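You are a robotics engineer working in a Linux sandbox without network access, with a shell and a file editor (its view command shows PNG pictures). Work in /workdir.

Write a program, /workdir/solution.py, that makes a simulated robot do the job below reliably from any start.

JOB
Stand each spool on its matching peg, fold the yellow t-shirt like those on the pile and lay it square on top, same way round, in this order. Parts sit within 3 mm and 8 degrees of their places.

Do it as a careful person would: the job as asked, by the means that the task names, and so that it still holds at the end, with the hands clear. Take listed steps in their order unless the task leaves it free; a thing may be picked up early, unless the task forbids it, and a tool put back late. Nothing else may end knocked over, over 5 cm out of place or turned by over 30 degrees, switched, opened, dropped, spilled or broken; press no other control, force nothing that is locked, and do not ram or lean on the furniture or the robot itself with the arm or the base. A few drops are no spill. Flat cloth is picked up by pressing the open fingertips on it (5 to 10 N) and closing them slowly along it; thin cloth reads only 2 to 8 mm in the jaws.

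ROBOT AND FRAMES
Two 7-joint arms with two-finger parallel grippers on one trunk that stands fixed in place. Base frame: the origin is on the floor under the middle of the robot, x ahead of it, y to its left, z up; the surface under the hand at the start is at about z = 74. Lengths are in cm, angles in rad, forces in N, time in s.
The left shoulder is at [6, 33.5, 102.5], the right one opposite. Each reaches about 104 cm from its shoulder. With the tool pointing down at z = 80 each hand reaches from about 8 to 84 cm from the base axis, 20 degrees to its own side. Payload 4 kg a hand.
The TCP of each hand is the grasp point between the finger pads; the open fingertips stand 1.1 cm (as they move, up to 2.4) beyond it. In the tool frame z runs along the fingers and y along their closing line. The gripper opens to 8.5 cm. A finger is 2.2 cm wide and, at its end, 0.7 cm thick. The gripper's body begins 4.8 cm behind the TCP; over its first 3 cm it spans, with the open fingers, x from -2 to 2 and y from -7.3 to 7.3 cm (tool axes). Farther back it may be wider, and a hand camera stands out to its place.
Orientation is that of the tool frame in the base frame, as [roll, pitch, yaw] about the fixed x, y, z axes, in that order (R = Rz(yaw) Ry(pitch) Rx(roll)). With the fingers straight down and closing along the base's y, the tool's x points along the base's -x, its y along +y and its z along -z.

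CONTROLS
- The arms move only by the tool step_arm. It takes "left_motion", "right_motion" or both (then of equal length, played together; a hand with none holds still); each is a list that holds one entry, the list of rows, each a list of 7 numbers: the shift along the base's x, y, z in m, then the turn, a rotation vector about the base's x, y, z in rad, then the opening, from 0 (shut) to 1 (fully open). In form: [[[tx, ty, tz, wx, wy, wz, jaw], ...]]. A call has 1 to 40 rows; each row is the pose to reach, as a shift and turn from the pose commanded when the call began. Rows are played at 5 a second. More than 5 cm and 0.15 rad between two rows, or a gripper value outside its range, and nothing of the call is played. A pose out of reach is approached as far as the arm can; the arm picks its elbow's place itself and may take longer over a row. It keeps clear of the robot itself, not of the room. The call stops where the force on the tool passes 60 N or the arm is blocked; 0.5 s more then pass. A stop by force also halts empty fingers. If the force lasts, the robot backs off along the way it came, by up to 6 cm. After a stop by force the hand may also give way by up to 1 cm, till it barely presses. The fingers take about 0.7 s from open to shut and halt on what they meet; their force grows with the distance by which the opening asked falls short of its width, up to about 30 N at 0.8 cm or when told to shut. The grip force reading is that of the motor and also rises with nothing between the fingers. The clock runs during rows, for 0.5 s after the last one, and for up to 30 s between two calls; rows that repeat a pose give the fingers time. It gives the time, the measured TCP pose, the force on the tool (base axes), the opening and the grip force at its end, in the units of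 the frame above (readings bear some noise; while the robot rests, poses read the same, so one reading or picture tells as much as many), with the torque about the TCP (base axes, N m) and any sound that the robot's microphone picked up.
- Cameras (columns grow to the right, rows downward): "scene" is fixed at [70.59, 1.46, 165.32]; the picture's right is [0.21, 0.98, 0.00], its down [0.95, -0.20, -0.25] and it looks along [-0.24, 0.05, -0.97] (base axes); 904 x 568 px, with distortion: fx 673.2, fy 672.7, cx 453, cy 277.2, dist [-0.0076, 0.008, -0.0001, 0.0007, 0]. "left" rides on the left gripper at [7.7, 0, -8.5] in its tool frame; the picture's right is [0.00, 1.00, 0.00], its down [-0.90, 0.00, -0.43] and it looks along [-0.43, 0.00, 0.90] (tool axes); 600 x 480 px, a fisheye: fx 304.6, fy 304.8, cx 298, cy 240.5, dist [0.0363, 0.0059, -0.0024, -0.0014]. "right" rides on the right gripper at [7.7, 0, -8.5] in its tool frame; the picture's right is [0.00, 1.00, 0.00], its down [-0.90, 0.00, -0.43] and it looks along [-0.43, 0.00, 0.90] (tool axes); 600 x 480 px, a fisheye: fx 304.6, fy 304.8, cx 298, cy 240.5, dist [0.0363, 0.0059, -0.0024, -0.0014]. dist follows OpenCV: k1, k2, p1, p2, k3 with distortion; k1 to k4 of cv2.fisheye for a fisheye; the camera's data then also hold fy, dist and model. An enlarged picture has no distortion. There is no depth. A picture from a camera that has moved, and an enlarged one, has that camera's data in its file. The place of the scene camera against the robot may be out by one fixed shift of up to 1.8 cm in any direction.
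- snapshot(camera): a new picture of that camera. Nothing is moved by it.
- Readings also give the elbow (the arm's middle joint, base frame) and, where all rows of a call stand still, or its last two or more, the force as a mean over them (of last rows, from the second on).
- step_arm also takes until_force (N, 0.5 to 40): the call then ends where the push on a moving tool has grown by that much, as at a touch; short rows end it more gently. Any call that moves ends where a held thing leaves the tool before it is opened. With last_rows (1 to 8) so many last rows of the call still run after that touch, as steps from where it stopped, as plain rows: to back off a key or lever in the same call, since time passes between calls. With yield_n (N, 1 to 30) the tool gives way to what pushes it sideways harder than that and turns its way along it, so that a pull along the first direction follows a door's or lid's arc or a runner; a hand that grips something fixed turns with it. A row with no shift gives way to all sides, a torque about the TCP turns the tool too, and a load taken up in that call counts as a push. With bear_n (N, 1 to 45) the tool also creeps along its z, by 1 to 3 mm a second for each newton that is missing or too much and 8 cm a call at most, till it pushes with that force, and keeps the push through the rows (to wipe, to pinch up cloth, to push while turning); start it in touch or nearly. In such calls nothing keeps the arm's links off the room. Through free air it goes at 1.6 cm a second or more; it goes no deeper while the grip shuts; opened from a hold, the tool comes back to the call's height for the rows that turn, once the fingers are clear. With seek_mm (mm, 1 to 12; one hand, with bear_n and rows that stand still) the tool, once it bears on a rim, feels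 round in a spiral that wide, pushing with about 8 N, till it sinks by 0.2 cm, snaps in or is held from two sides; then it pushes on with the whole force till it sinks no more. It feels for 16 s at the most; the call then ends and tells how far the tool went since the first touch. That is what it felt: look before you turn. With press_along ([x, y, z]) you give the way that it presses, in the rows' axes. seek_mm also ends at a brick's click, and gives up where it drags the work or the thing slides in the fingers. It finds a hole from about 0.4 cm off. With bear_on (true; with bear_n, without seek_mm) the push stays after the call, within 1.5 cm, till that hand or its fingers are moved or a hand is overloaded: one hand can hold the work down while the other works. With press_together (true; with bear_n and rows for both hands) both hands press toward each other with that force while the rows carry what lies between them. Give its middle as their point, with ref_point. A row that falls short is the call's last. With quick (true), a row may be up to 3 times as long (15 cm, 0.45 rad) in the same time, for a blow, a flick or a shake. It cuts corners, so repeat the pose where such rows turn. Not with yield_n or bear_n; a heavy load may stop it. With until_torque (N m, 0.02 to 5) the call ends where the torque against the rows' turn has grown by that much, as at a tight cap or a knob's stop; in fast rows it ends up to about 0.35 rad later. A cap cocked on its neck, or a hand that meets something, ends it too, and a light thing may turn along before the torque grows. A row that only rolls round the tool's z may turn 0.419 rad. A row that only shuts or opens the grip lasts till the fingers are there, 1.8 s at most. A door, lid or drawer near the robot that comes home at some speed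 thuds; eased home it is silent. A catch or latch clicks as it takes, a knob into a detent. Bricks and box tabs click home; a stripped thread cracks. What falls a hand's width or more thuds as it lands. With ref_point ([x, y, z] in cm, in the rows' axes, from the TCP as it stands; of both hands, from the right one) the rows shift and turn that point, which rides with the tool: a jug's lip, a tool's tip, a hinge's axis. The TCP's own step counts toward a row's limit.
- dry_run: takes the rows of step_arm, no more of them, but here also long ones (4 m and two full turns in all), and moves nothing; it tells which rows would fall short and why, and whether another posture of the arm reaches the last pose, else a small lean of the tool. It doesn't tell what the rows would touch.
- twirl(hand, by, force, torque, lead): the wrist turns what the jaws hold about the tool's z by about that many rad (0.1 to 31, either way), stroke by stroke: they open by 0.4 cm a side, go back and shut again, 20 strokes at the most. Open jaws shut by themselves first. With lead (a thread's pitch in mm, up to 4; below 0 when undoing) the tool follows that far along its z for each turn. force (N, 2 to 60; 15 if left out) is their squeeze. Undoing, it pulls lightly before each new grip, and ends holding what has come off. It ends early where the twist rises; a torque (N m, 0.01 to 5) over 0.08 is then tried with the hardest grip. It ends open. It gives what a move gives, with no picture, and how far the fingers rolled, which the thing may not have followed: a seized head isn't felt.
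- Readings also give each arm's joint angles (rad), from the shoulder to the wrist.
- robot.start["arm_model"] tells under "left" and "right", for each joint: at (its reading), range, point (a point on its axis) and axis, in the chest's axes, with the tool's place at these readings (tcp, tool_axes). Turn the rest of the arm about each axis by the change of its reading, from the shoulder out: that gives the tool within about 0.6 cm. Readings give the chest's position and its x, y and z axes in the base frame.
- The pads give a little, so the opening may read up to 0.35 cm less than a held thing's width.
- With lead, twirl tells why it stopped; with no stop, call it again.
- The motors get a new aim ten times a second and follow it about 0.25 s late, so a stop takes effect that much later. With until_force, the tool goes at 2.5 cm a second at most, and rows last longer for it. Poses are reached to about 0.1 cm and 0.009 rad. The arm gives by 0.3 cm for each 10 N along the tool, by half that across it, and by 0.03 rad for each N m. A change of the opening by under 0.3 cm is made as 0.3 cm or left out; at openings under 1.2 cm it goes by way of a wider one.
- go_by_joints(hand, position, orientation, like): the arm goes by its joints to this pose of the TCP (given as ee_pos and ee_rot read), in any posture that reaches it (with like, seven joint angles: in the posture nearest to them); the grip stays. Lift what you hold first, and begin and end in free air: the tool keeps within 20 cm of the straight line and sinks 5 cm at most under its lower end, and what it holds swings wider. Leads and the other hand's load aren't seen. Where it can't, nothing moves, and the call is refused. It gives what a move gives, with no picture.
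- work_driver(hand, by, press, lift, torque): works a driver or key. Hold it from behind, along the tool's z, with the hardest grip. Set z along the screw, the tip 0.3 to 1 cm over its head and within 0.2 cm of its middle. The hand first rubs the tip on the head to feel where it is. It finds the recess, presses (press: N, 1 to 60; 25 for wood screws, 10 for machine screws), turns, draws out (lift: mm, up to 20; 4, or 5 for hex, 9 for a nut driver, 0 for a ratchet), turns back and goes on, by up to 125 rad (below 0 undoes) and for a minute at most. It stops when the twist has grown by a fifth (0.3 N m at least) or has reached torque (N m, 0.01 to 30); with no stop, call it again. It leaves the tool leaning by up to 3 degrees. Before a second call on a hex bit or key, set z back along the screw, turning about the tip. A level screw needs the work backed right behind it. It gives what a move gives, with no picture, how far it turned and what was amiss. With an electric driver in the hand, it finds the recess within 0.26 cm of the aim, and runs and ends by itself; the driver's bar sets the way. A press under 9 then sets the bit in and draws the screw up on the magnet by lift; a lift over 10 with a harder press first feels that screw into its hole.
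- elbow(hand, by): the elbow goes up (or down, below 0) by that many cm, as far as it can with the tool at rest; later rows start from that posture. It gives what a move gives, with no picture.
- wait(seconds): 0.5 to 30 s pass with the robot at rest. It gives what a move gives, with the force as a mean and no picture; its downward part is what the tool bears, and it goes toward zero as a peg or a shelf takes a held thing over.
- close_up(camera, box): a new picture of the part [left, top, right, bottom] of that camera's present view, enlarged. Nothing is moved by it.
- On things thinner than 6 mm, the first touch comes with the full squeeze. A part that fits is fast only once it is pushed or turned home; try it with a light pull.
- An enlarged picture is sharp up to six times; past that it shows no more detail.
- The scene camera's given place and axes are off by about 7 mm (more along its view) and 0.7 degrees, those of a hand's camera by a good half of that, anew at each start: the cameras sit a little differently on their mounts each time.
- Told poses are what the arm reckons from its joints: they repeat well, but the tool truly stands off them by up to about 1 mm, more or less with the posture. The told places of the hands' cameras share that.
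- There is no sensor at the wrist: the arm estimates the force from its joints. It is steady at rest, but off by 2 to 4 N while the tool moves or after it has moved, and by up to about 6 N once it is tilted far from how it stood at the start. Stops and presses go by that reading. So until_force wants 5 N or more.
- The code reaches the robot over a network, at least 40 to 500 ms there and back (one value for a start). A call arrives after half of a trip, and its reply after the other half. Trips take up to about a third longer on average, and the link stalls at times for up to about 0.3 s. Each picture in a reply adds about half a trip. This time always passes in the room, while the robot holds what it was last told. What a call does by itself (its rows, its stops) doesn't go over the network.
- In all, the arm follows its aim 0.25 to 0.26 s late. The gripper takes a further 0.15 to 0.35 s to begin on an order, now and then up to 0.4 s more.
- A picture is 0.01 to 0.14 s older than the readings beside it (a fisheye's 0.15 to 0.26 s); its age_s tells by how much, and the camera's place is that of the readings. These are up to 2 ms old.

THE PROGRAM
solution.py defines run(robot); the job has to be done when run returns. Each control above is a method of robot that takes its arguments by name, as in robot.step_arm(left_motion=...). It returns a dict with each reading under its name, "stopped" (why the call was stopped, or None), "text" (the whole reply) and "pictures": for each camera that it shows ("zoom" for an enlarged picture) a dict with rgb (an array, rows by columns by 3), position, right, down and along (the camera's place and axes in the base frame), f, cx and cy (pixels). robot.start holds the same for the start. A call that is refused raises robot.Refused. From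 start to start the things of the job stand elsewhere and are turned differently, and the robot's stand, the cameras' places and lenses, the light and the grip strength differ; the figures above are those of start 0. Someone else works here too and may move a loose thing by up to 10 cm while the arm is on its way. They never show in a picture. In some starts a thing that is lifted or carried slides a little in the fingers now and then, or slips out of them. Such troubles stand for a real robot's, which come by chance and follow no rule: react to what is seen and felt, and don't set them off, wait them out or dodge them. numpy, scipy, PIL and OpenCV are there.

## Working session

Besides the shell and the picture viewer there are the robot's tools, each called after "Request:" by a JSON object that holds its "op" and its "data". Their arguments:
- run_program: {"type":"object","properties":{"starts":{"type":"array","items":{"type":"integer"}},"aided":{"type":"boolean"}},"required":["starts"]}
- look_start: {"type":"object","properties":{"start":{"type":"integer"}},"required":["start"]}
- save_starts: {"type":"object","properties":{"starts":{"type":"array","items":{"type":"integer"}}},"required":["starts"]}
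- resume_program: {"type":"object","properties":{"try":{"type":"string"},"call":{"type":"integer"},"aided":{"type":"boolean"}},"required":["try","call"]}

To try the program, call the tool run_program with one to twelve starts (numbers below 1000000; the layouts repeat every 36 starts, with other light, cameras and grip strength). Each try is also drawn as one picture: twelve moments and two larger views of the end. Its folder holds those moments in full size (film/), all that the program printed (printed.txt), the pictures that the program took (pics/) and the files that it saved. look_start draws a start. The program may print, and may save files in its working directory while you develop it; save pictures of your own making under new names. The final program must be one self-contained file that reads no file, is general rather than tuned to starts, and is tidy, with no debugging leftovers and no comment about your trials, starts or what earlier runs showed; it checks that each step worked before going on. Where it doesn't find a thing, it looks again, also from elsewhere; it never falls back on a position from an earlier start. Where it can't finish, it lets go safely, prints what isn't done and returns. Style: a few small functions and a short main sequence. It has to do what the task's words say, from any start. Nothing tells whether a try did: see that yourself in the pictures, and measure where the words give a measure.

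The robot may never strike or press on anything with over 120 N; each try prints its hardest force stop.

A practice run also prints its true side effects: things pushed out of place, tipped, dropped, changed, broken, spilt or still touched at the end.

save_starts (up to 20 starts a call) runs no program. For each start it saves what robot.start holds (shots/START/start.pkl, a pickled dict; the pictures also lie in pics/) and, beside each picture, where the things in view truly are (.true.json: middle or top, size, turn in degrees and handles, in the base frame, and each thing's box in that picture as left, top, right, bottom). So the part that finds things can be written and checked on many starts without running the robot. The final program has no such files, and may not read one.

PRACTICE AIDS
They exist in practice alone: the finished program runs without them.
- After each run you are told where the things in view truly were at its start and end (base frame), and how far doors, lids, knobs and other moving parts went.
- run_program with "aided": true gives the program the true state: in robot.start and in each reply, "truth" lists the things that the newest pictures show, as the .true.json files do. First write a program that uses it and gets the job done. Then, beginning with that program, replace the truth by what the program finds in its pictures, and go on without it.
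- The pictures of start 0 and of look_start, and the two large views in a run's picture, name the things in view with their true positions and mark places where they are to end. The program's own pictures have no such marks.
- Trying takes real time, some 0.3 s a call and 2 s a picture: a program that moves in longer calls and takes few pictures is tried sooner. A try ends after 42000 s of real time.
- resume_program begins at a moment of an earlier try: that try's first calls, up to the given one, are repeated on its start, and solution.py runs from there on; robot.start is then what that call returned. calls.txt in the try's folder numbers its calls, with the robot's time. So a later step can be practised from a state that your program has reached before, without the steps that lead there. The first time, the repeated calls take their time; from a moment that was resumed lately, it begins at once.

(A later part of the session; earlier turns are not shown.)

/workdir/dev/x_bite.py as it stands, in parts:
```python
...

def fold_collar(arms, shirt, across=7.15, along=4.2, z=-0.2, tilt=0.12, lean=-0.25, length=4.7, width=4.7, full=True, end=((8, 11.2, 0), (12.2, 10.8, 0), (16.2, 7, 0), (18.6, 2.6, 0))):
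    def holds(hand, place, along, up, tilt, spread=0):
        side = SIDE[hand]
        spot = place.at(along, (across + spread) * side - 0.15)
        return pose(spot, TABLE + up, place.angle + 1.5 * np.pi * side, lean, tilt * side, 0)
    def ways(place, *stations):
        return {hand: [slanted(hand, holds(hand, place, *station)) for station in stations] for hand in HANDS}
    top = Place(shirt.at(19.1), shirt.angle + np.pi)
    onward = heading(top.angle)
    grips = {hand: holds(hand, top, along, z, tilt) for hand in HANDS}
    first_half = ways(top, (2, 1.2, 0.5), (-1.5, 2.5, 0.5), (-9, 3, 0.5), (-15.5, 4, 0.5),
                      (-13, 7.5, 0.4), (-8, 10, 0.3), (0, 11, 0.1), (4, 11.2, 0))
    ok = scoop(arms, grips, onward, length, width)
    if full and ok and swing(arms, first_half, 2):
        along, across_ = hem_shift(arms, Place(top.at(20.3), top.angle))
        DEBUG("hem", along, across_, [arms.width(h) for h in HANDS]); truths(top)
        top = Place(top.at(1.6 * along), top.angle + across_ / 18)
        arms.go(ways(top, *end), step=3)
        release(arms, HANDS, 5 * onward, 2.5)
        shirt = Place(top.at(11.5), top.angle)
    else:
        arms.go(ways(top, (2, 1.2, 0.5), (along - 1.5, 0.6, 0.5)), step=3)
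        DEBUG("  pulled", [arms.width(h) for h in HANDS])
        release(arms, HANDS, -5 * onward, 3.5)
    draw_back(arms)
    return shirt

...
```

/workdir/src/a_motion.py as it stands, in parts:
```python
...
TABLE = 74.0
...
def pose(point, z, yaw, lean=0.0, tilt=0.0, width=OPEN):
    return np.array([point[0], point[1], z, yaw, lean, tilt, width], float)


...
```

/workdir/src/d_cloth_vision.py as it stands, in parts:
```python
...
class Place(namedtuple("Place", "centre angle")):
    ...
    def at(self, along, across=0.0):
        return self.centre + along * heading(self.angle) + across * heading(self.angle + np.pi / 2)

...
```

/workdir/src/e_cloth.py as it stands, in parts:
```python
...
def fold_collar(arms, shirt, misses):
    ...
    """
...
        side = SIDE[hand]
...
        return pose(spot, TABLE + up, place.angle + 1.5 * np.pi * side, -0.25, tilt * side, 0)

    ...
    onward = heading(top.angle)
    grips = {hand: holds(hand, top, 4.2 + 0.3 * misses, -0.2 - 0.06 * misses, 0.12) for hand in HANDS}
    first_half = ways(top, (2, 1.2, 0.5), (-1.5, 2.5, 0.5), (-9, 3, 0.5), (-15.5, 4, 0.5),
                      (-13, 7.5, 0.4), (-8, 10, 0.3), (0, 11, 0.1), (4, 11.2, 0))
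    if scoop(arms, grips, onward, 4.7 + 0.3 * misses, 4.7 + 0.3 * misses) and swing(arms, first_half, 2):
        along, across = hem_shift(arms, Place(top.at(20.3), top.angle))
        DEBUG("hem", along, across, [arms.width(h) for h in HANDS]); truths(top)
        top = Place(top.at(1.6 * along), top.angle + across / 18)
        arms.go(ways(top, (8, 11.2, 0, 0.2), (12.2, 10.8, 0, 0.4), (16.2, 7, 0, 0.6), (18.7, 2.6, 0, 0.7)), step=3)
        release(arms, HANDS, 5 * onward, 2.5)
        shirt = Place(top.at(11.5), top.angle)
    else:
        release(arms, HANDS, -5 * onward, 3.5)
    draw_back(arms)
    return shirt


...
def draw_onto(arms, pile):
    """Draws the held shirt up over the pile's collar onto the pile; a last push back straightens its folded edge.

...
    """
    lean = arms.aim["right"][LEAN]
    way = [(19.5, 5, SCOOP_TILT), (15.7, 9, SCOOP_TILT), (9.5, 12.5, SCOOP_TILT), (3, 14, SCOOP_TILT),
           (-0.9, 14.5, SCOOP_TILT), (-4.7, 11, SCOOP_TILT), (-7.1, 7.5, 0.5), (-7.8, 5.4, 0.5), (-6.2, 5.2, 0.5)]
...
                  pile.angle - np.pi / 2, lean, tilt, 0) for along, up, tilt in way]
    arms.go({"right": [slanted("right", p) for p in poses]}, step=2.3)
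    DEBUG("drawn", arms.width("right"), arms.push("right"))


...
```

View /workdir/dev/o.jpg

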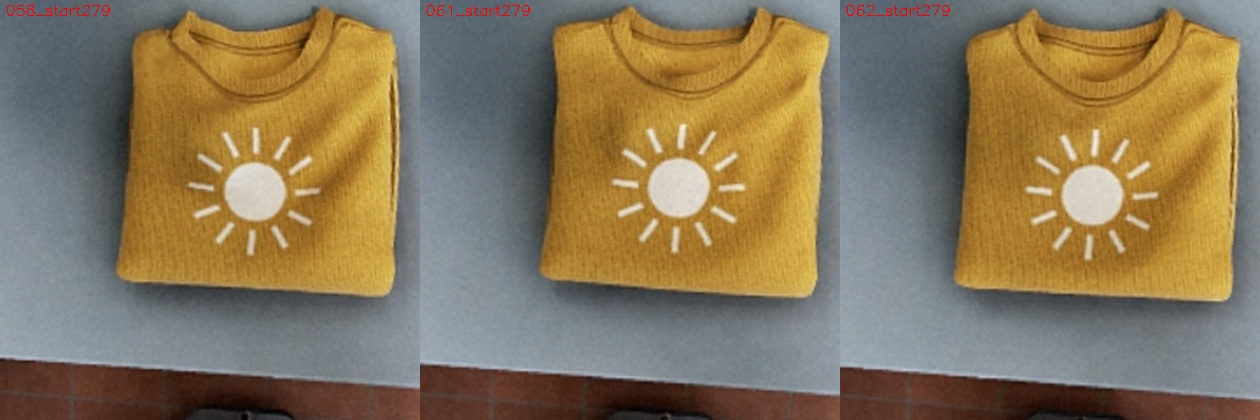

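```bash
cd /workdir && ls runs | tail -3 && cat > dev/e.py <<'EOF'
from dev.sub import sub
sub('e_cloth.py', "def holds(hand, place, along, up, tilt):", "def holds(hand, place, along, up, tilt, spread=0.0):")
sub('e_cloth.py', "spot = place.at(along, 7.15 * side - 0.15)", "spot = place.at(along, (7.25 + spread) * side - 0.15)")
sub('e_cloth.py', "(8, 11.2, 0), (12.2, 10.8, 0), (16.2, 7, 0), (18.6, 2.6, 0))", "(8, 11.2, 0, 0.2), (12.2, 10.8, 0, 0.4), (16.2, 7, 0, 0.6), (18.7, 2.6, 0, 0.7))")
sub('e_cloth.py', """    The hand keeps its lean, as a change would swing the collar aside.
""", """    The hand keeps its lean, as a change would swing the collar aside, and allows for the side that the collar hangs to.
""")
sub('e_cloth.py', """    poses = [pose(pile.at(along), TABLE + up, pile.angle - np.pi / 2, lean, tilt, 0) for along, up, tilt in way]
""", """    poses = [pose(pile.at(along, np.interp(along, (-7, -1), (0, 4 * lean - 0.45))), TABLE + up,
                  pile.angle - np.pi / 2, lean, tilt, 0) for along, up, tilt in way]
""")
EOF
dev/py dev/e.py; cp dev/x_full.py dev/x.py; dev/mk.sh; grep -n "spread\|np.interp" src/e_cloth.py | cut -c1-170; cat src/b_vision.py src/c_spools.py
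```

```text
060_start301
061_start279
062_start279
119:    def holds(hand, place, along, up, tilt, spread=0.0):
121:        spot = place.at(along, (7.25 + spread) * side - 0.15)
217:    poses = [pose(pile.at(along, np.interp(along, (-7, -1), (0, 4 * lean - 0.45))), TABLE + up,
231:    """Sets the fingers on both flanks of the ridge that carrying leaves along the shirt, and spreads them a little."""
235:        spread = [moved(p, up=-shortening(width), width=width) for width in np.linspace(6.5, OPEN, 4)]
236:        press(arms, {"right": spread[0]})
237:        arms.play({"right": spread[1:] + spread[-1:]}, pressing=True)
238:        DEBUG("spread", arms.push("right"), p[LEAN], p[TILT])


# ---------------------------------------------------------------- seeing

class View:
    """A hand camera's picture; mount is how far the camera is shifted and turned on the hand."""

    def __init__(self, picture, mount):
        told = np.array([picture["right"], picture["down"], picture["along"]])
        self.picture = picture
        self.place = picture["position"] + mount[:3] @ told
        self.axes = Rotation.from_rotvec(mount[3:]).as_matrix() @ told
        self.focus = np.array([picture["f"], picture["fy"]])
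        self.middle = np.array([picture["cx"], picture["cy"]])

    def bend(self, angle):
        return angle * np.polyval([*self.picture["dist"][::-1], 1], angle ** 2)

    def pixels(self, points):
        ray = (points - self.place) @ self.axes.T
        aside = np.linalg.norm(ray[..., :2], axis=-1, keepdims=True) + 1e-9
        angle = np.minimum(np.arctan2(aside, ray[..., 2:]), 1.4)
        return self.middle + self.focus * ray[..., :2] / aside * self.bend(angle)

    def spot(self, pixel, z):
        """Where the ray through a pixel comes to a height."""
        offset = (pixel - self.middle) / self.focus
        angles = np.linspace(0, 1.4, 300)
        angle = np.interp(np.linalg.norm(offset), self.bend(angles), angles)
        ray = np.append(np.sin(angle) * heading(bearing(offset)), np.cos(angle)) @ self.axes
        return (self.place + ray * (z - self.place[2]) / ray[2])[:2]

    def colours(self, spots, z):
        """The colours seen at a grid of x, y spots at a height; black outside the picture."""
        heights = np.broadcast_to(z, spots.shape[:2])[..., None]
        pixels = self.pixels(np.concatenate([spots, heights], -1)).astype(np.float32)
        return cv2.remap(self.picture["rgb"], pixels, None, cv2.INTER_LINEAR).astype(np.float32)


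def grid(centre, reach, scale):
    """A square of x, y spots round a centre, with so many to the cm."""
    steps = np.arange(-int(reach * scale), int(reach * scale) + 1) / scale
    return np.asarray(centre)[:2] + np.stack(np.meshgrid(steps, steps, indexing="ij"), -1)


def circles(centre, radii, angles):
    return centre + np.multiply.outer(radii, heading(angles).T)


def off_edge(spots, edge):
    """How far each spot is from a closed line of corners."""
    sides = np.roll(edge, -1, axis=0) - edge
    offsets = spots[:, None] - edge
    share = np.clip((offsets * sides).sum(-1) / ((sides ** 2).sum(-1) + 1e-9), 0, 1)
    return np.linalg.norm(offsets - share[..., None] * sides, axis=-1).min(1)


def tinted(colours, hues, saturations):
    hue, saturation, value = cv2.split(cv2.cvtColor(colours, cv2.COLOR_RGB2HSV))
    return (((hue - hues[0]) % 360 < (hues[1] - hues[0]) % 360) & (value > 25)
            & (saturation >= saturations[0]) & (saturation <= saturations[1]))


def tint(colours):
    """Hue and saturation as a point in the colour circle."""
    hue, saturation, _ = cv2.split(cv2.cvtColor(colours, cv2.COLOR_RGB2HSV))
    return saturation[..., None] * np.stack([np.cos(np.radians(hue)), np.sin(np.radians(hue))], -1)


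def typical_tint(samples):
    """The tint of most of the samples, leaving out black ones: fingers, or off the picture."""
    colours = np.concatenate([sample.reshape(-1, 1, 3) for sample in samples])
    lit = colours.max(-1) >= min(30, colours.max())
    return np.median(tint(colours)[lit], axis=0)


def ring_mean(image, inner, outer, scale):
    """The mean of an image over a ring round each of its pixels."""
    distance = np.linalg.norm(grid((0, 0), outer, scale), axis=-1)
    ring = ((distance >= inner) & (distance <= outer)).astype(np.float32)
    return cv2.filter2D(image.astype(np.float32), -1, ring / ring.sum())


def peaks(score, spots, least, apart):
    """The spots where a score is highest, the best first."""
    score, found = score.copy(), []
    while score.max() > least:
        found.append(spots[np.unravel_index(score.argmax(), score.shape)])
        score[np.linalg.norm(spots - found[-1], axis=-1) < apart] = least
    return found


def best_match(spots, layers, weights, reach, angles):
    """The score, middle and angle at which a pattern best fits some layers of a grid.

    weights(along, across) gives the pattern, one array for each layer.
    """
    offsets, best = grid((0, 0), reach, 1 / (spots[1, 0, 0] - spots[0, 0, 0])), (-np.inf, None, None)
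    for angle in angles:
        kernels = weights(*(np.abs(offsets @ heading(angle + turn)) for turn in (0, np.pi / 2)))
        score = sum(cv2.filter2D(np.float32(layer), -1, kernel) for layer, kernel in zip(layers, kernels))
        if score.max() > best[0]:
            best = score.max(), spots[np.unravel_index(score.argmax(), score.shape)], angle
    return best


def mean_over(region):
    return region / region.sum()


# ---------------------------------------------------------------- finding the spools

WOOD = (18, 54), (0.25, 0.74)       # hues and saturations
BOARD = TABLE + 1.6
SPOOL_HEIGHT = 4.0
SPOOL_RADIUS = 1.45
PEG_PITCH = 4.6
SPOOL_AREA = np.array([62.0, 12.0])     # in front of the left arm

Spool = namedtuple("Spool", "spot top tint")


def find_holes(view, centre, reach, z):
    """The middles of spool tops at a height: dark holes in rings of bare wood."""
    spots = grid(centre, reach, 8)
    colours = view.colours(spots, z)
    light = colours[..., 0] + 1
    ring = ring_mean(light, 0.7, 1.15, 8)
    even = ring_mean(light ** 2, 0.7, 1.15, 8) < 1.012 * ring ** 2
    wooden = (ring_mean(tinted(colours, *WOOD), 0.7, 1.15, 8) > 0.85) & (ring > 80)
    darkness = 1 - ring_mean(light, 0, 0.25, 8) / ring
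    return [centre_hole(view, spot, z) for spot in peaks(darkness * (even & wooden), spots, 0.38, 2.0)]


def darkness(light, scale):
    """How much darker than its surroundings each pixel of a small spot is."""
    disc = cv2.getStructuringElement(cv2.MORPH_ELLIPSE, (int(1.5 * scale) | 1,) * 2)
    return 1 - light / cv2.morphologyEx(light, cv2.MORPH_CLOSE, disc)


def centre_hole(view, spot, z):
    for _ in range(3):
        spots = grid(spot, 1.5, 20)
        inside = np.linalg.norm(spots - spot, axis=-1) < 0.7
        dark = darkness(view.colours(spots, z)[..., 0] + 1, 20) * inside
        weight = np.clip(dark / (dark.max() + 1e-6) - 0.35, 0, 0.35) + 1e-9
        spot = np.tensordot(weight, spots, 2) / weight.sum()
    return spot


def close_hole(view, expected, z):
    """The hole of a spool near the fingers, where their shadow may lie on it; or None."""
    spots = grid(expected, 3, 15)
    colours = view.colours(spots, z)
    dark = darkness(cv2.GaussianBlur(colours[..., 0], (5, 5), 0) + 1, 15)
    wooden = ring_mean(tinted(colours, (5, 54), (0.25, 0.9)), 0.6, 1.1, 15) > 0.75
    score = ring_mean(dark, 0, 0.3, 15) - ring_mean(dark, 0.55, 0.9, 15)
    found = peaks(score * wooden * (np.linalg.norm(spots - expected, axis=-1) < 1.5), spots, 0.35, 3)
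    return centre_hole(view, found[0], z) if found else None


def gather(sightings, within):
    """Groups (view, spot) pairs by the thing that they show."""
    groups = []
    for view, spot in sightings:
        near = [group for group in groups if np.linalg.norm(group[0][1] - spot) < within]
        if near:
            near[0].append((view, spot))
        else:
            groups.append([(view, spot)])
    return groups


def fit_mount(groups, z):
    """The camera mount at which all views agree on where the spots are."""
    rays = [[(view.picture, view.pixels(np.append(spot, z))) for view, spot in group] for group in groups]

    def errors(mount):
        seen = [np.array([View(picture, mount).spot(pixel, z) for picture, pixel in group]) for group in rays]
        scatter = np.concatenate([spots - spots.mean(0) for spots in seen]).ravel()
        return np.append(scatter / 0.04, mount / np.repeat([0.3, 0.006], 3))

    return least_squares(errors, np.zeros(6), loss="soft_l1", x_scale=np.repeat([0.3, 0.006], 3)).x


def survey(arms, hand, centre):
    """Views of an area from several places and sides."""
    side = SIDE[hand]
    return [arms.look(hand, slanted(hand, pose(centre + (x, y * side), z, yaw * side)))
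            for x, y, z, yaw in ((-10, -3, 100, 1.6), (9, -5, 95, 1.6), (2, -3, 102, 3.1), (-4, 6, 100, 4.4))]


def sight_holes(views, z):
    sightings = [(view, spot) for view in views for spot in find_holes(view, SPOOL_AREA, 34, z)]
    return [group for group in gather(sightings, 2.4) if len(group) > 1]


def calibrate(arms, hand, centre):
    """Finds how a hand's camera sits on its mount from the standing spools."""
    views = survey(arms, hand, centre)
    groups = sight_holes(views, TABLE + SPOOL_HEIGHT)
    if groups:
        arms.mount[hand] = fit_mount(groups, TABLE + SPOOL_HEIGHT)
    return [View(view.picture, arms.mount[hand]) for view in views]


def find_spools(views):
    spools, guess = [], BOARD + SPOOL_HEIGHT - 0.8
    for group in sight_holes(views, guess):
        def spots(z):
            return np.array([view.spot(view.pixels(np.append(spot, guess)), z) for view, spot in group])

        top = min(np.arange(guess - 1.2, guess + 4, 0.1), key=lambda z: spots(z).var(0).sum())
        spot = spots(top).mean(0)
        spools.append(Spool(spot, top, thread_tint(views, spot, top)))
    return spools


def thread_tint(views, spot, top):
    """The thread shows in the views that look at a spool from well to its side."""
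    def slope(view):
        return np.linalg.norm(view.place[:2] - spot) / (view.place[2] - top)

    samples = []
    for view in views:
        if slope(view) >= min(0.35, max(map(slope, views))):
            facing = bearing(view.place[:2] - spot) + np.linspace(-0.6, 0.6, 7)
            heights = top - np.linspace(1.6, 3.0, 6)[:, None]
            samples.append(view.colours(circles(spot, np.full(6, 1.25), facing), heights))
    return typical_tint(samples)


def find_pegs(views, about):
    """The five pegs in their order along the holder, which points about that way; or None."""
    def holder(along, across):
        from_peg = np.hypot(nearest(along, 0, PEG_PITCH), across)
        board = (along < 11.8) & (across < 2.6)
        bare, discs = board & (from_peg > 2.05), board & (from_peg > 0.9) & (from_peg < 1.9)
        around = (along < 13.7) & (across < 4.5) & ((along > 12.4) | (across > 3.2))
        return [mean_over(bare) - mean_over(discs) / 2 - mean_over(around)]

    spots = grid(SPOOL_AREA, 36, 4)
    wood = np.mean([tinted(view.colours(spots, BOARD), *WOOD) for view in views], 0)
    score, centre, angle = best_match(spots, [wood], holder, 14, about + np.radians(np.arange(-90, 90, 2)))
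    return centre + np.outer(np.arange(-2, 3), PEG_PITCH * heading(angle)) if score > 0.25 else None


def off_holder(spots, pegs):
    """How far spots are from the line of the pegs."""
    return off_edge(spots.reshape(-1, 2), pegs[[0, -1]]).reshape(spots.shape[:-1])


def find_fallen(views, centre, reach, wanted, pegs):
    """The middle and the axis of a spool on its side: thread of a tint between two wooden rims; or None."""
    def spool(along, across):
        thread, rims = (along < 1.4) & (across < 1.1), (along > 1.6) & (along < 2.05) & (across < 1.3)
        around = (along < 3.2) & (across < 2.3) & ((along > 2.5) | (across > 1.6))
        return (mean_over(thread) - mean_over(rims) / 2 - mean_over(around) / 2,
                mean_over(rims) - mean_over(thread) / 2 - mean_over(around))

    spots = grid(centre, reach, 8)
    colours = [view.colours(spots, TABLE + SPOOL_RADIUS) for view in views]
    free = off_holder(spots, pegs) > 2.6
    thread = np.mean([np.exp(-((tint(seen) - wanted) ** 2).sum(-1) / 0.05) for seen in colours], 0) * free
    wood = np.mean([tinted(seen, *WOOD) for seen in colours], 0) * free
    score, middle, angle = best_match(spots, [thread, wood], spool, 4, np.arange(40) * np.pi / 40)
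    DEBUG("fallen", len(views), float(score), middle, np.degrees(angle))
    return (middle, angle) if score > 0.55 else None


def disc_tint(views, peg):
    return typical_tint([view.colours(circles(peg, [1.0, 1.3], np.arange(24) * np.pi / 12), BOARD) for view in views])


def centre_disc(view, peg, wanted):
    """The exact middle of the coloured disc round a peg, or None if it isn't there."""
    spots = grid(peg, 4.5, 10)
    alike = np.linalg.norm(tint(view.colours(spots, BOARD)) - wanted, axis=-1) < 0.16
    score = ring_mean(alike, 1.0, 2.05, 10) - ring_mean(alike, 2.05, 2.4, 10)
    found = peaks(score * (np.linalg.norm(spots - peg, axis=-1) < 2), spots, 0.4, 5)
    if not found:
        return None
    middle, angles = found[0], np.arange(48) * np.pi / 24
    for radii in (np.arange(1.6, 2.5, 0.01), np.arange(1.75, 2.35, 0.01)):
        rays = circles(middle, radii, angles)
        colours = view.colours(rays, BOARD)
        change = np.linalg.norm(colours[14:] - colours[:-14], axis=-1)
        edge = rays[change.argmax(0) + 7, np.arange(len(angles))]
        middle = least_squares(lambda fit: np.linalg.norm(edge - fit[:2], axis=1) - fit[2], [*middle, 2.05],
                               loss="cauchy", f_scale=0.03).x[:2]
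    return middle


# ---------------------------------------------------------------- placing the spools

GRIP_DEPTH = 3.1        # of the fingertips under a spool's top
CARRY = BOARD + 2 * SPOOL_HEIGHT - GRIP_DEPTH + 1.5


def holding(spot, top, yaw, lean, width=0.0):
    """The pose whose pads lie on the sides of a spool with that top."""
    return pose(spot - 2.4 * np.tan(lean) * heading(yaw), top - GRIP_DEPTH, yaw, lean, 0, width)


def peg_yaw(pegs):
    """The yaw at which the jaws close across the holder."""
    return nearest(bearing(pegs[-1] - pegs[0]), np.pi, np.pi)


def choose_grip(spool, peg, spools, pegs):
    """The yaw and lean that are in reach and leave the fingers most room beside a spool."""
    obstacles = [(other.spot, 1.5) for other in spools if other is not spool]
    obstacles += [(spot, 2.4) for spot in np.linspace(pegs[0], pegs[-1], 9)]
    options = []
    for turn in np.linspace(-1.6, 1.6, 17):
        yaw = easy_yaw("left", spool.spot) + turn
        poses = [holding(spool.spot, top, yaw, 0) for top in (spool.top, CARRY + GRIP_DEPTH)]
        poses.append(pose(peg, CARRY, peg_yaw(pegs)))
        lean = least_angle("left", poses, "lean", 0.2, 0.65)
        fingers = spool.spot + np.outer([-2.9, 2.9], heading(yaw + np.pi / 2))
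        room = min(np.linalg.norm(fingers - spot, axis=1).min() - radius for spot, radius in obstacles)
        in_reach = reachable("left", [moved(p, lean=lean) for p in poses])
        options.append((in_reach, min(room, 2.6) - 0.2 * abs(turn) - lean, yaw, lean))
    return max(options)[2:]


def holds_spool(arms):
    return 2.4 < arms.width("left") < 3.4


def pick_spool(arms, spool, yaw, lean):
    """Looks once more from just above a spool and lifts it; returns where it stood, or None."""
    hover = moved(holding(spool.spot, spool.top, yaw, lean, 4.6), z=CARRY)
    if not arms.travel({"left": hover}, CARRY):
        return None
    spot = close_hole(arms.look("left"), spool.spot, spool.top)
    if spot is None:
        return None
    grip = holding(spot, spool.top, yaw, lean, 4.6)
    arms.go({"left": [moved(grip, z=CARRY - 1)]})
    if not arms.go({"left": [grip]}, step=1, until_force=9):
        return None
    arms.go({"left": [moved(grip, width=0)]})
    if holds_spool(arms) and arms.go({"left": [moved(grip, z=CARRY, width=0)]}, step=2) and holds_spool(arms):
        return spot
    return None


def seat_spool(arms, peg, wanted, yaw, lean):
    """Lines the held spool's hole up with a peg and lowers it; tells whether it went home."""
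    top = CARRY + GRIP_DEPTH
    short = peg + 5 * heading(yaw)
    if not arms.go({"left": [holding(short, top, yaw, lean)]}, step=3) or not holds_spool(arms):
        return False
    view = arms.look("left")
    hole, peg = close_hole(view, short, top), centre_disc(view, peg, wanted)
    if hole is None or peg is None:
        DEBUG("NOT SEEN", hole, peg)
        return False
    seat = moved(arms.measured("left"), peg - hole, z=BOARD + SPOOL_HEIGHT - GRIP_DEPTH, yaw=yaw, lean=lean, tilt=0)
    DEBUG("hole off", hole - short, "peg", peg)
    arms.go({"left": [moved(seat, z=CARRY)]}, step=2)
    for shift in [(0, 0), *circles(0, 0.25, yaw + np.array([0, 2, 4, 1, 3, 5]) * np.pi / 3)]:
        if not holds_spool(arms):
            break
        arms.go({"left": [moved(arms.aim["left"], z=seat[2] + 3.9), moved(seat, shift, 3.9)]}, step=2)
        arms.go({"left": [moved(seat, shift, -0.2)]}, step=0.5, until_force=7)
        DEBUG("seat", np.float64(shift), arms.measured("left")[2] - seat[2], arms.width("left"))
        if arms.measured("left")[2] < seat[2] + 1.4:
            return holds_spool(arms)
    return False


def let_go(arms, width=4.6):
    here = moved(arms.aim["left"], width=width)
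    arms.go({"left": [here]})
    arms.go({"left": [moved(here, z=max(here[2], CARRY))]}, step=2)


def set_down(arms, spot, yaw, lean):
    """Stands a held spool on the table, so that it can be taken afresh."""
    down = holding(spot, TABLE + SPOOL_HEIGHT, yaw, lean)
    arms.go({"left": [moved(arms.aim["left"], z=CARRY), moved(down, z=CARRY)]}, step=3)
    arms.go({"left": [moved(down, up=-0.2)]}, step=0.5, until_force=7)


def place_spool(arms, spool, k, spools, pegs, tints):
    yaw, lean = choose_grip(spool, pegs[k], spools, pegs)
    stood = pick_spool(arms, spool, yaw, lean)
    DEBUG("pick", k, spool.spot, stood, yaw, lean, arms.width("left"))
    seated = stood is not None and seat_spool(arms, pegs[k], tints[k], peg_yaw(pegs), lean)
    if stood is not None and not seated and holds_spool(arms):
        set_down(arms, stood, yaw, lean)
    let_go(arms)
    return seated


def fallen_grips(middle, axis, pegs):
    """Grips of a spool on its side, best first; each with whether the hand can then stand it up."""
    options = []
    for quarter in range(4):
        yaw, across = nearest(axis + quarter * np.pi / 2, easy_yaw("left", middle)), quarter % 2 == 0
        half = SPOOL_RADIUS if across else SPOOL_HEIGHT / 2
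        room = off_holder(middle + np.outer([-1, 1], (half + 1) * heading(yaw + np.pi / 2)), pegs).min() - 2.6
        grip = slanted("left", pose(middle, TABLE + 6, yaw, -0.25 * across, 0, 2 * half + 1.6))
        grip[:3] = [*middle, TABLE + SPOOL_RADIUS] + rotation(grip).apply([0, 0, 0.8])
        strain = abs(yaw - easy_yaw("left", middle))
        stands = across and grip[LEAN] < -0.1
        options.append(((strain < 2.8, min(room, 1.2), stands, across, -strain), grip, stands))
    return [option[1:] for option in sorted(options, key=lambda option: option[0], reverse=True)]


def right_spool(arms, wanted, pegs, views):
    """Stands a fallen spool up beside the holder; one that is hard to get at is first only laid there."""
    found = find_fallen(views, SPOOL_AREA, 36, wanted, pegs)
    if found is None:
        return
    above = slanted("left", pose(found[0] - (3, 0), 84, np.pi, 0.3))
    found = find_fallen([arms.look("left", above)], found[0], 7, wanted, pegs)
    if found is None:
        return
    grip, stands = fallen_grips(*found, pegs)[0]
    DEBUG("right", grip, stands)
    if arms.travel({"left": moved(grip, up=5)}, CARRY + 2) and arms.go({"left": [grip]}, step=1, until_force=9):
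        arms.go({"left": [moved(grip, width=0)]})
        yaw = peg_yaw(pegs) + nearest(grip[YAW] - found[1], 0, np.pi)
        down = pose(pegs[3] + 10 * heading(peg_yaw(pegs) + np.pi / 2), grip[2], yaw, grip[LEAN], 0, 0)
        if stands:
            down = moved(down, z=TABLE + 1.7, lean=min(grip[LEAN] + 1.45, 1.15))
        if arms.width("left") > 2 and arms.go({"left": [moved(grip, z=CARRY + 2, width=0), moved(down, z=CARRY + 2),
                                                        moved(down, up=1.5)]}, step=3):
            arms.go({"left": [moved(down, up=-0.2)]}, step=0.5, until_force=7)
    DEBUG("righted", arms.measured("left"), arms.width("left"))
    let_go(arms, 6)


def match_spools(spools, tints):
    """Each peg's number with the spool of its colour."""
    unlike = np.array([[np.linalg.norm(spool.tint - wanted) for spool in spools] for wanted in tints])
    pairs = zip(*linear_sum_assignment(unlike.reshape(len(tints), -1)))
    DEBUG("match", np.float64([unlike[k, j] for k, j in zip(*linear_sum_assignment(unlike.reshape(len(tints), -1)))]), np.float64([s.top for s in spools]))
    return {k: spools[j] for k, j in pairs}


def on_peg(spool, peg):
    return np.linalg.norm(spool.spot - peg) < 0.9 and abs(spool.top - BOARD - SPOOL_HEIGHT) < 0.7


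def stand_spools(arms, views):
    """Puts the spools on their pegs until a survey shows them all there; returns the pegs."""
    axis, tints = 0.0, None
    for attempt in range(10):
        pegs = find_pegs(views, axis)
        if pegs is not None:
            axis = bearing(pegs[-1] - pegs[0])
            tints = tints or [disc_tint(views, peg) for peg in pegs]
            spools = find_spools(views)
            matched = match_spools(spools, tints)
            loose = [k for k, spool in matched.items() if not on_peg(spool, pegs[k])]
            if len(matched) == len(pegs) and not loose:
                return pegs
            if not loose:
                missing = [wanted for k, wanted in enumerate(tints) if k not in matched]
                right_spool(arms, missing[attempt % len(missing)], pegs, views)
            for k in loose[::-1]:
                if not place_spool(arms, matched[k], k, spools, pegs, tints):
                    DEBUG("FAILED", k)
                    break
                spools = [spool for spool in spools if spool is not matched[k]]
        views = survey(arms, "left", SPOOL_AREA + 3 * (attempt % 3) * heading(2.0 * attempt))
    raise Failure("not all spools are on their pegs")
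```

Request:
{"op": "run_program", "data": {"starts": [311,324,337,303,306,307,313,321,336,296,298,304], "aided": true}}

```text
start 311: the program ran to its end; ended at 445 s after 194 calls; force stops 0; side effects: none; picture: runs/063_start311/film.png
truly, at the start (base frame, cm): red spool middle [58.6, -4.7, 76.0], turned 122.0 degrees; white spool middle [55.9, 5.2, 76.0], turned -102.0 degrees; blue spool middle [60.1, 21.8, 76.0], turned -160.0 degrees; orange spool middle [71.5, 3.4, 76.0], turned -176.0 degrees; green spool middle [62.5, 1.6, 76.0], turned 98.0 degrees; yellow t-shirt middle [72.5, -25.0, 74.2], its own corners (two of the hem, then the upper outer ends) [[52.0, -40.0, 74.2], [52.0, -9.9, 74.3], [82.6, -1.9, 74.3], [82.6, -48.0, 74.3]], the middle of its top edge [90.5, -25.0, 74.2], 100% lying open; spool holder middle [69.0, 14.5, 76.3], turned 0.0 degrees
truly, at the end (base frame, cm): red spool middle [59.9, 14.5, 77.6], turned 158.0 degrees; white spool middle [64.6, 14.6, 77.6], turned -73.0 degrees; blue spool middle [69.2, 14.6, 77.6], turned -125.0 degrees; orange spool middle [73.8, 14.6, 77.6], turned -150.0 degrees; green spool middle [78.3, 14.6, 77.6], turned 135.0 degrees; yellow t-shirt middle [75.3, -63.1, 79.2], its own corners (two of the hem, then the upper outer ends) [[80.9, -55.5, 79.4], [85.4, -61.9, 79.1], [76.6, -58.8, 79.9], [76.9, -60.5, 78.5]], the middle of its top edge [82.7, -58.6, 80.3], 28% lying open; spool holder middle [69.1, 14.5, 76.3], turned 0.0 degrees
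Done: the spools are on their pegs and the folded shirt is on the pile.

start 324: the program ran to its end; ended at 367 s after 182 calls; force stops 0; side effects: none; picture: runs/063_start324/film.png
truly, at the start (base frame, cm): red spool middle [53.3, 16.1, 76.0], turned 106.0 degrees; white spool middle [67.8, 2.9, 76.0], turned -94.0 degrees; blue spool middle [76.2, 17.1, 76.0], turned -178.0 degrees; orange spool middle [67.3, 8.1, 76.0], turned -53.0 degrees; green spool middle [58.4, 5.3, 76.0], turned -78.0 degrees; yellow t-shirt middle [72.5, -15.0, 74.2], its own corners (two of the hem, then the upper outer ends) [[52.0, -30.1, 74.2], [52.0, 0.1, 74.3], [82.6, 8.0, 74.3], [82.6, -38.0, 74.3]], the middle of its top edge [90.5, -15.0, 74.2], 100% lying open; spool holder middle [69.0, 24.5, 76.3], turned 0.0 degrees
truly, at the end (base frame, cm): red spool middle [59.6, 24.7, 77.6], turned 126.0 degrees; white spool middle [64.2, 24.8, 77.6], turned -72.0 degrees; blue spool middle [68.8, 24.8, 77.6], turned -143.0 degrees; orange spool middle [73.4, 24.8, 77.6], turned 1.0 degrees; green spool middle [78.0, 24.9, 77.6], turned -50.0 degrees; yellow t-shirt middle [72.6, -51.4, 79.3], its own corners (two of the hem, then the upper outer ends) [[81.4, -47.7, 79.0], [81.5, -54.8, 79.0], [76.1, -48.1, 79.7], [76.0, -52.5, 78.5]], the middle of its top edge [81.2, -50.8, 78.7], 28% lying open; spool holder middle [68.8, 24.8, 76.3], turned 0.0 degrees; folded green t-shirt middle [72.7, -51.3, 77.0], turned -85.0 degrees
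Done: the spools are on their pegs and the folded shirt is on the pile.

start 337: the program ran to its end; ended at 469 s after 191 calls; force stops 0; side effects: none; picture: runs/063_start337/film.png
truly, at the start (base frame, cm): red spool middle [71.8, 12.8, 76.0], turned 162.0 degrees; white spool middle [48.0, 7.2, 76.0], turned -80.0 degrees; blue spool middle [55.8, 2.5, 76.0], turned -124.0 degrees; orange spool middle [73.8, 5.5, 76.0], turned -177.0 degrees; green spool middle [61.9, 0.1, 76.0], turned 66.0 degrees; yellow t-shirt middle [67.5, -20.0, 74.2], its own corners (two of the hem, then the upper outer ends) [[47.0, -35.0, 74.2], [47.0, -4.9, 74.3], [77.6, 3.1, 74.3], [77.6, -43.0, 74.3]], the middle of its top edge [85.5, -20.0, 74.2], 100% lying open; spool holder middle [64.0, 19.5, 76.3], turned 0.0 degrees
truly, at the end (base frame, cm): red spool middle [54.7, 19.6, 77.6], turned -145.0 degrees; white spool middle [59.3, 19.5, 77.6], turned -48.0 degrees; blue spool middle [63.9, 19.5, 77.6], turned -92.0 degrees; orange spool middle [68.5, 19.5, 77.6], turned -154.0 degrees; green spool middle [73.1, 19.5, 77.6], turned 98.0 degrees; yellow t-shirt middle [70.1, -57.5, 79.3], its own corners (two of the hem, then the upper outer ends) [[75.3, -50.7, 79.3], [79.4, -55.9, 79.0], [70.4, -52.9, 79.8], [74.6, -58.6, 78.8]], the middle of its top edge [77.3, -51.7, 78.9], 28% lying open; spool holder middle [63.9, 19.5, 76.3], turned 0.0 degrees
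Done: the spools are on their pegs and the folded shirt is on the pile.

start 303: the program ran to its end; ended at 461 s after 192 calls; force stops 0; side effects: none; picture: runs/063_start303/film.png
truly, at the start (base frame, cm): red spool middle [61.1, -9.2, 76.0], turned -167.0 degrees; white spool middle [69.3, 0.3, 76.0], turned 157.0 degrees; blue spool middle [46.9, 4.3, 76.0], turned -39.0 degrees; orange spool middle [49.3, -9.5, 76.0], turned 2.0 degrees; green spool middle [61.2, -3.0, 76.0], turned -85.0 degrees; yellow t-shirt middle [67.5, -30.0, 74.2], its own corners (two of the hem, then the upper outer ends) [[47.0, -45.0, 74.2], [47.0, -14.9, 74.3], [77.6, -6.9, 74.3], [77.6, -53.0, 74.3]], the middle of its top edge [85.5, -30.0, 74.2], 100% lying open; spool holder middle [64.0, 9.5, 76.3], turned 0.0 degrees
truly, at the end (base frame, cm): red spool middle [54.9, 9.4, 77.6], turned -130.0 degrees; white spool middle [59.5, 9.5, 77.6], turned -179.0 degrees; blue spool middle [64.1, 9.4, 77.6], turned -1.0 degrees; orange spool middle [68.6, 9.4, 77.6], turned 45.0 degrees; green spool middle [73.3, 9.5, 77.6], turned -51.0 degrees; yellow t-shirt middle [66.3, -68.2, 79.2], its own corners (two of the hem, then the upper outer ends) [[75.7, -69.2, 79.0], [72.6, -75.5, 79.0], [70.7, -66.9, 79.8], [68.4, -72.3, 78.6]], the middle of its top edge [74.2, -72.0, 78.7], 28% lying open; spool holder middle [64.1, 9.5, 76.3], turned 0.0 degrees
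Done: the spools are on their pegs and the folded shirt is on the pile.

start 306: the program ran to its end; ended at 475 s after 195 calls; force stops 0; side effects: none; picture: runs/063_start306/film.png
truly, at the start (base frame, cm): red spool middle [70.9, 13.1, 76.0], turned 32.0 degrees; white spool middle [68.8, 3.4, 76.0], turned 9.0 degrees; blue spool middle [59.9, 10.3, 76.0], turned -2.0 degrees; orange spool middle [49.7, -1.5, 76.0], turned -46.0 degrees; green spool middle [49.6, 13.4, 76.0], turned 98.0 degrees; yellow t-shirt middle [67.5, -20.0, 74.2], its own corners (two of the hem, then the upper outer ends) [[47.0, -35.1, 74.2], [47.0, -4.9, 74.3], [77.6, 3.0, 74.3], [77.6, -43.0, 74.3]], the middle of its top edge [85.5, -20.0, 74.2], 100% lying open; spool holder middle [64.0, 19.5, 76.3], turned 0.0 degrees
truly, at the end (base frame, cm): red spool middle [54.8, 19.6, 77.6], turned 96.0 degrees; white spool middle [59.4, 19.6, 77.6], turned 35.0 degrees; blue spool middle [64.0, 19.5, 77.6], turned 31.0 degrees; orange spool middle [68.6, 19.5, 77.6], turned 0.0 degrees; green spool middle [73.3, 19.5, 77.6], turned 122.0 degrees; yellow t-shirt middle [70.7, -57.5, 79.2], its own corners (two of the hem, then the upper outer ends) [[77.7, -53.3, 79.0], [79.1, -60.9, 79.1], [73.6, -53.7, 79.6], [75.0, -60.5, 78.8]], the middle of its top edge [80.3, -57.6, 78.3], 28% lying open; spool holder middle [64.0, 19.5, 76.3], turned 0.0 degrees
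Done: the spools are on their pegs and the folded shirt is on the pile.

start 307: the program ran to its end; ended at 507 s after 235 calls; force stops 0; side effects: none; picture: runs/063_start307/film.png
truly, at the start (base frame, cm): red spool middle [67.6, 2.4, 76.0], turned 133.0 degrees; white spool middle [52.8, 0.8, 76.0], turned -108.0 degrees; blue spool middle [58.1, -5.1, 76.0], turned -179.0 degrees; orange spool middle [61.0, 3.3, 76.0], turned -137.0 degrees; green spool middle [50.9, 8.6, 76.0], turned 91.0 degrees; yellow t-shirt middle [67.5, -25.0, 74.2], its own corners (two of the hem, then the upper outer ends) [[47.0, -40.0, 74.2], [47.0, -9.9, 74.3], [77.6, -1.9, 74.3], [77.6, -48.0, 74.3]], the middle of its top edge [85.5, -25.0, 74.2], 100% lying open; spool holder middle [64.0, 14.5, 76.3], turned 0.0 degrees
truly, at the end (base frame, cm): red spool middle [54.9, 14.5, 77.6], turned 159.0 degrees; white spool middle [59.6, 14.5, 77.6], turned -72.0 degrees; blue spool middle [64.2, 14.6, 77.6], turned -144.0 degrees; orange spool middle [68.7, 14.6, 77.6], turned 146.0 degrees; green spool middle [73.4, 14.7, 77.6], turned 85.0 degrees; yellow t-shirt middle [68.3, -61.6, 79.3], its own corners (two of the hem, then the upper outer ends) [[77.6, -62.1, 79.0], [74.8, -68.7, 79.0], [73.1, -60.2, 79.5], [69.9, -66.1, 78.9]], the middle of its top edge [76.7, -64.7, 78.8], 27% lying open; spool holder middle [64.1, 14.6, 76.3], turned 0.0 degrees
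Done: the spools are on their pegs and the folded shirt is on the pile.

start 313: the program ran to its end; ended at 416 s after 192 calls; force stops 0; side effects: none; picture: runs/063_start313/film.png
truly, at the start (base frame, cm): red spool middle [49.3, 3.2, 76.0], turned -29.0 degrees; white spool middle [52.7, 16.3, 76.0], turned -103.0 degrees; blue spool middle [53.1, -4.5, 76.0], turned 25.0 degrees; orange spool middle [61.3, 0.7, 76.0], turned 83.0 degrees; green spool middle [47.1, -12.1, 76.0], turned 5.0 degrees; yellow t-shirt middle [67.5, -30.0, 74.2], its own corners (two of the hem, then the upper outer ends) [[47.0, -45.0, 74.2], [47.0, -14.9, 74.3], [77.6, -6.9, 74.3], [77.6, -53.0, 74.3]], the middle of its top edge [85.5, -30.0, 74.2], 100% lying open; spool holder middle [64.0, 9.5, 76.3], turned 0.0 degrees
truly, at the end (base frame, cm): red spool middle [55.0, 9.6, 77.6], turned -1.0 degrees; white spool middle [59.6, 9.6, 77.6], turned -82.0 degrees; blue spool middle [64.3, 9.6, 77.6], turned 68.0 degrees; orange spool middle [68.9, 9.7, 77.6], turned 109.0 degrees; green spool middle [73.4, 9.7, 77.6], turned 53.0 degrees; yellow t-shirt middle [62.7, -67.2, 79.2], its own corners (two of the hem, then the upper outer ends) [[70.9, -67.1, 78.8], [69.0, -73.7, 79.0], [66.8, -65.2, 79.9], [65.3, -71.3, 78.8]], the middle of its top edge [72.0, -69.9, 78.5], 28% lying open; spool holder middle [64.2, 9.6, 76.3], turned 0.0 degrees
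Done: the spools are on their pegs and the folded shirt is on the pile.

start 321: the program ran to its end; ended at 425 s after 185 calls; force stops 0; side effects: none; picture: runs/063_start321/film.png
truly, at the start (base frame, cm): red spool middle [70.5, 7.7, 76.0], turned -43.0 degrees; white spool middle [60.4, 9.4, 76.0], turned -3.0 degrees; blue spool middle [55.8, 21.7, 76.0], turned -106.0 degrees; orange spool middle [53.8, 8.3, 76.0], turned -97.0 degrees; green spool middle [73.0, 16.3, 76.0], turned -74.0 degrees; yellow t-shirt middle [72.5, -10.0, 74.2], its own corners (two of the hem, then the upper outer ends) [[52.0, -25.0, 74.2], [52.0, 5.1, 74.3], [82.6, 13.1, 74.3], [82.6, -33.0, 74.3]], the middle of its top edge [90.5, -10.0, 74.2], 100% lying open; spool holder middle [69.0, 29.5, 76.3], turned 0.0 degrees
truly, at the end (base frame, cm): red spool middle [60.0, 29.6, 77.6], turned -22.0 degrees; white spool middle [64.6, 29.6, 77.6], turned 20.0 degrees; blue spool middle [69.2, 29.6, 77.6], turned -93.0 degrees; orange spool middle [73.8, 29.6, 77.6], turned -71.0 degrees; green spool middle [78.4, 29.6, 77.6], turned -60.0 degrees; yellow t-shirt middle [73.2, -46.8, 79.3], its own corners (two of the hem, then the upper outer ends) [[81.9, -42.7, 79.1], [80.6, -51.0, 79.0], [76.6, -43.3, 80.0], [76.7, -50.7, 78.9]], the middle of its top edge [82.5, -47.4, 78.5], 27% lying open; spool holder middle [69.2, 29.6, 76.3], turned 0.0 degrees; folded green t-shirt middle [73.5, -46.6, 77.0], turned -90.0 degrees; folded blue t-shirt middle [74.1, -46.1, 75.0], turned -93.0 degrees
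Done: the spools are on their pegs and the folded shirt is on the pile.

start 336: the program ran to its end; ended at 430 s after 192 calls; force stops 0; side effects: none; picture: runs/063_start336/film.png
truly, at the start (base frame, cm): red spool middle [46.4, 20.3, 76.0], turned 172.0 degrees; white spool middle [57.9, 1.4, 76.0], turned 90.0 degrees; blue spool middle [66.2, 0.5, 76.0], turned 104.0 degrees; orange spool middle [51.4, 0.3, 76.0], turned 6.0 degrees; green spool middle [65.3, 8.7, 76.0], turned -45.0 degrees; yellow t-shirt middle [67.5, -20.0, 74.2], its own corners (two of the hem, then the upper outer ends) [[47.0, -35.1, 74.2], [47.0, -4.9, 74.3], [77.6, 3.0, 74.3], [77.6, -43.0, 74.3]], the middle of its top edge [85.5, -20.0, 74.2], 100% lying open; spool holder middle [64.0, 19.5, 76.3], turned 0.0 degrees
truly, at the end (base frame, cm): red spool middle [54.8, 19.5, 77.6], turned -171.0 degrees; white spool middle [59.5, 19.6, 77.6], turned 121.0 degrees; blue spool middle [64.1, 19.6, 77.6], turned 133.0 degrees; orange spool middle [68.7, 19.6, 77.6], turned 36.0 degrees; green spool middle [73.3, 19.6, 77.6], turned -23.0 degrees; yellow t-shirt middle [68.1, -58.6, 79.2], its own corners (two of the hem, then the upper outer ends) [[72.1, -51.0, 79.0], [77.6, -57.3, 79.1], [69.0, -53.9, 79.4], [72.3, -59.6, 78.7]], the middle of its top edge [75.6, -52.5, 78.4], 28% lying open; spool holder middle [64.1, 19.6, 76.3], turned 0.0 degrees
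Done: the spools are on their pegs and the folded shirt is on the pile.

start 296: the program ran to its end; ended at 438 s after 193 calls; force stops 0; side effects: none; picture: runs/063_start296/film.png
truly, at the start (base frame, cm): red spool middle [66.6, 13.0, 76.0], turned -111.0 degrees; white spool middle [51.5, 0.3, 76.0], turned -94.0 degrees; blue spool middle [49.2, 8.2, 76.0], turned 22.0 degrees; orange spool middle [71.2, 6.8, 76.0], turned 118.0 degrees; green spool middle [61.8, 0.2, 76.0], turned -69.0 degrees; yellow t-shirt middle [67.5, -20.0, 74.2], its own corners (two of the hem, then the upper outer ends) [[47.0, -35.1, 74.2], [47.0, -4.9, 74.3], [77.6, 3.0, 74.3], [77.6, -43.0, 74.3]], the middle of its top edge [85.5, -20.0, 74.2], 100% lying open; spool holder middle [64.0, 19.5, 76.3], turned 0.0 degrees; folded green t-shirt middle [61.7, -55.5, 77.0], turned -115.0 degrees
truly, at the end (base frame, cm): red spool middle [54.8, 19.5, 77.6], turned -47.0 degrees; white spool middle [59.4, 19.5, 77.6], turned -58.0 degrees; blue spool middle [63.9, 19.6, 77.6], turned 52.0 degrees; orange spool middle [68.5, 19.6, 77.6], turned 142.0 degrees; green spool middle [73.2, 19.5, 77.6], turned -37.0 degrees; yellow t-shirt middle [60.7, -55.5, 79.3], its own corners (two of the hem, then the upper outer ends) [[69.0, -56.7, 79.3], [65.7, -61.3, 78.9], [65.7, -54.4, 80.1], [61.5, -61.0, 79.0]], the middle of its top edge [69.6, -59.2, 78.3], 28% lying open; spool holder middle [64.0, 19.5, 76.3], turned 0.0 degrees; folded green t-shirt middle [61.7, -55.5, 77.0], turned -115.0 degrees; folded blue t-shirt middle [62.0, -55.4, 75.0], turned -118.0 degrees
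Done: the spools are on their pegs and the folded shirt is on the pile.

start 298: the program ran to its end; ended at 414 s after 191 calls; force stops 0; side effects: none; picture: runs/063_start298/film.png
truly, at the start (base frame, cm): red spool middle [69.7, 11.5, 76.0], turned 160.0 degrees; white spool middle [61.6, 5.4, 76.0], turned 42.0 degrees; blue spool middle [50.9, 3.3, 76.0], turned 75.0 degrees; orange spool middle [48.0, 18.1, 76.0], turned 91.0 degrees; green spool middle [58.6, -0.6, 76.0], turned -64.0 degrees; yellow t-shirt middle [67.5, -20.0, 74.2], its own corners (two of the hem, then the upper outer ends) [[47.0, -35.0, 74.2], [47.0, -4.9, 74.3], [77.6, 3.1, 74.3], [77.6, -43.0, 74.3]], the middle of its top edge [85.5, -20.0, 74.2], 100% lying open; spool holder middle [64.0, 19.5, 76.3], turned 0.0 degrees
truly, at the end (base frame, cm): red spool middle [54.8, 19.5, 77.6], turned 179.0 degrees; white spool middle [59.4, 19.5, 77.6], turned 73.0 degrees; blue spool middle [64.0, 19.5, 77.6], turned 109.0 degrees; orange spool middle [68.6, 19.5, 77.6], turned 108.0 degrees; green spool middle [73.3, 19.6, 77.6], turned -19.0 degrees; yellow t-shirt middle [62.5, -56.2, 79.2], its own corners (two of the hem, then the upper outer ends) [[71.8, -52.6, 79.0], [70.2, -62.0, 79.0], [67.0, -53.9, 79.1], [66.3, -59.7, 78.6]], the middle of its top edge [70.8, -58.8, 78.8], 27% lying open; spool holder middle [64.0, 19.5, 76.3], turned 0.0 degrees; folded green t-shirt middle [62.5, -56.3, 77.0], turned -103.0 degrees; folded blue t-shirt middle [62.9, -55.9, 75.0], turned -106.0 degrees
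Done: the spools are on their pegs and the folded shirt is on the pile.

start 304: the program ran to its end; ended at 468 s after 200 calls; force stops 0; side effects: none; picture: runs/063_start304/film.png
truly, at the start (base frame, cm): red spool middle [58.9, -0.2, 76.0], turned 175.0 degrees; white spool middle [55.8, 21.1, 76.0], turned -115.0 degrees; blue spool middle [66.7, -3.3, 76.0], turned 83.0 degrees; orange spool middle [80.5, 4.2, 76.0], turned -61.0 degrees; green spool middle [70.4, 7.2, 76.0], turned -107.0 degrees; yellow t-shirt middle [72.5, -25.0, 74.2], its own corners (two of the hem, then the upper outer ends) [[52.0, -40.0, 74.2], [52.0, -9.9, 74.3], [82.6, -1.9, 74.3], [82.6, -48.0, 74.3]], the middle of its top edge [90.5, -25.0, 74.2], 100% lying open; spool holder middle [69.0, 14.5, 76.3], turned 0.0 degrees
truly, at the end (base frame, cm): red spool middle [59.8, 14.6, 77.6], turned -151.0 degrees; white spool middle [64.5, 14.5, 77.6], turned -104.0 degrees; blue spool middle [69.0, 14.5, 77.6], turned 107.0 degrees; orange spool middle [73.5, 14.5, 77.6], turned -37.0 degrees; green spool middle [78.2, 14.6, 77.6], turned -72.0 degrees; yellow t-shirt middle [67.1, -62.5, 79.2], its own corners (two of the hem, then the upper outer ends) [[75.9, -59.5, 79.0], [75.3, -68.2, 79.1], [70.6, -59.2, 79.7], [71.0, -61.5, 78.6]], the middle of its top edge [76.3, -63.0, 78.8], 27% lying open; spool holder middle [69.0, 14.5, 76.3], turned 0.0 degrees
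Done: the spools are on their pegs and the folded shirt is on the pile.
```

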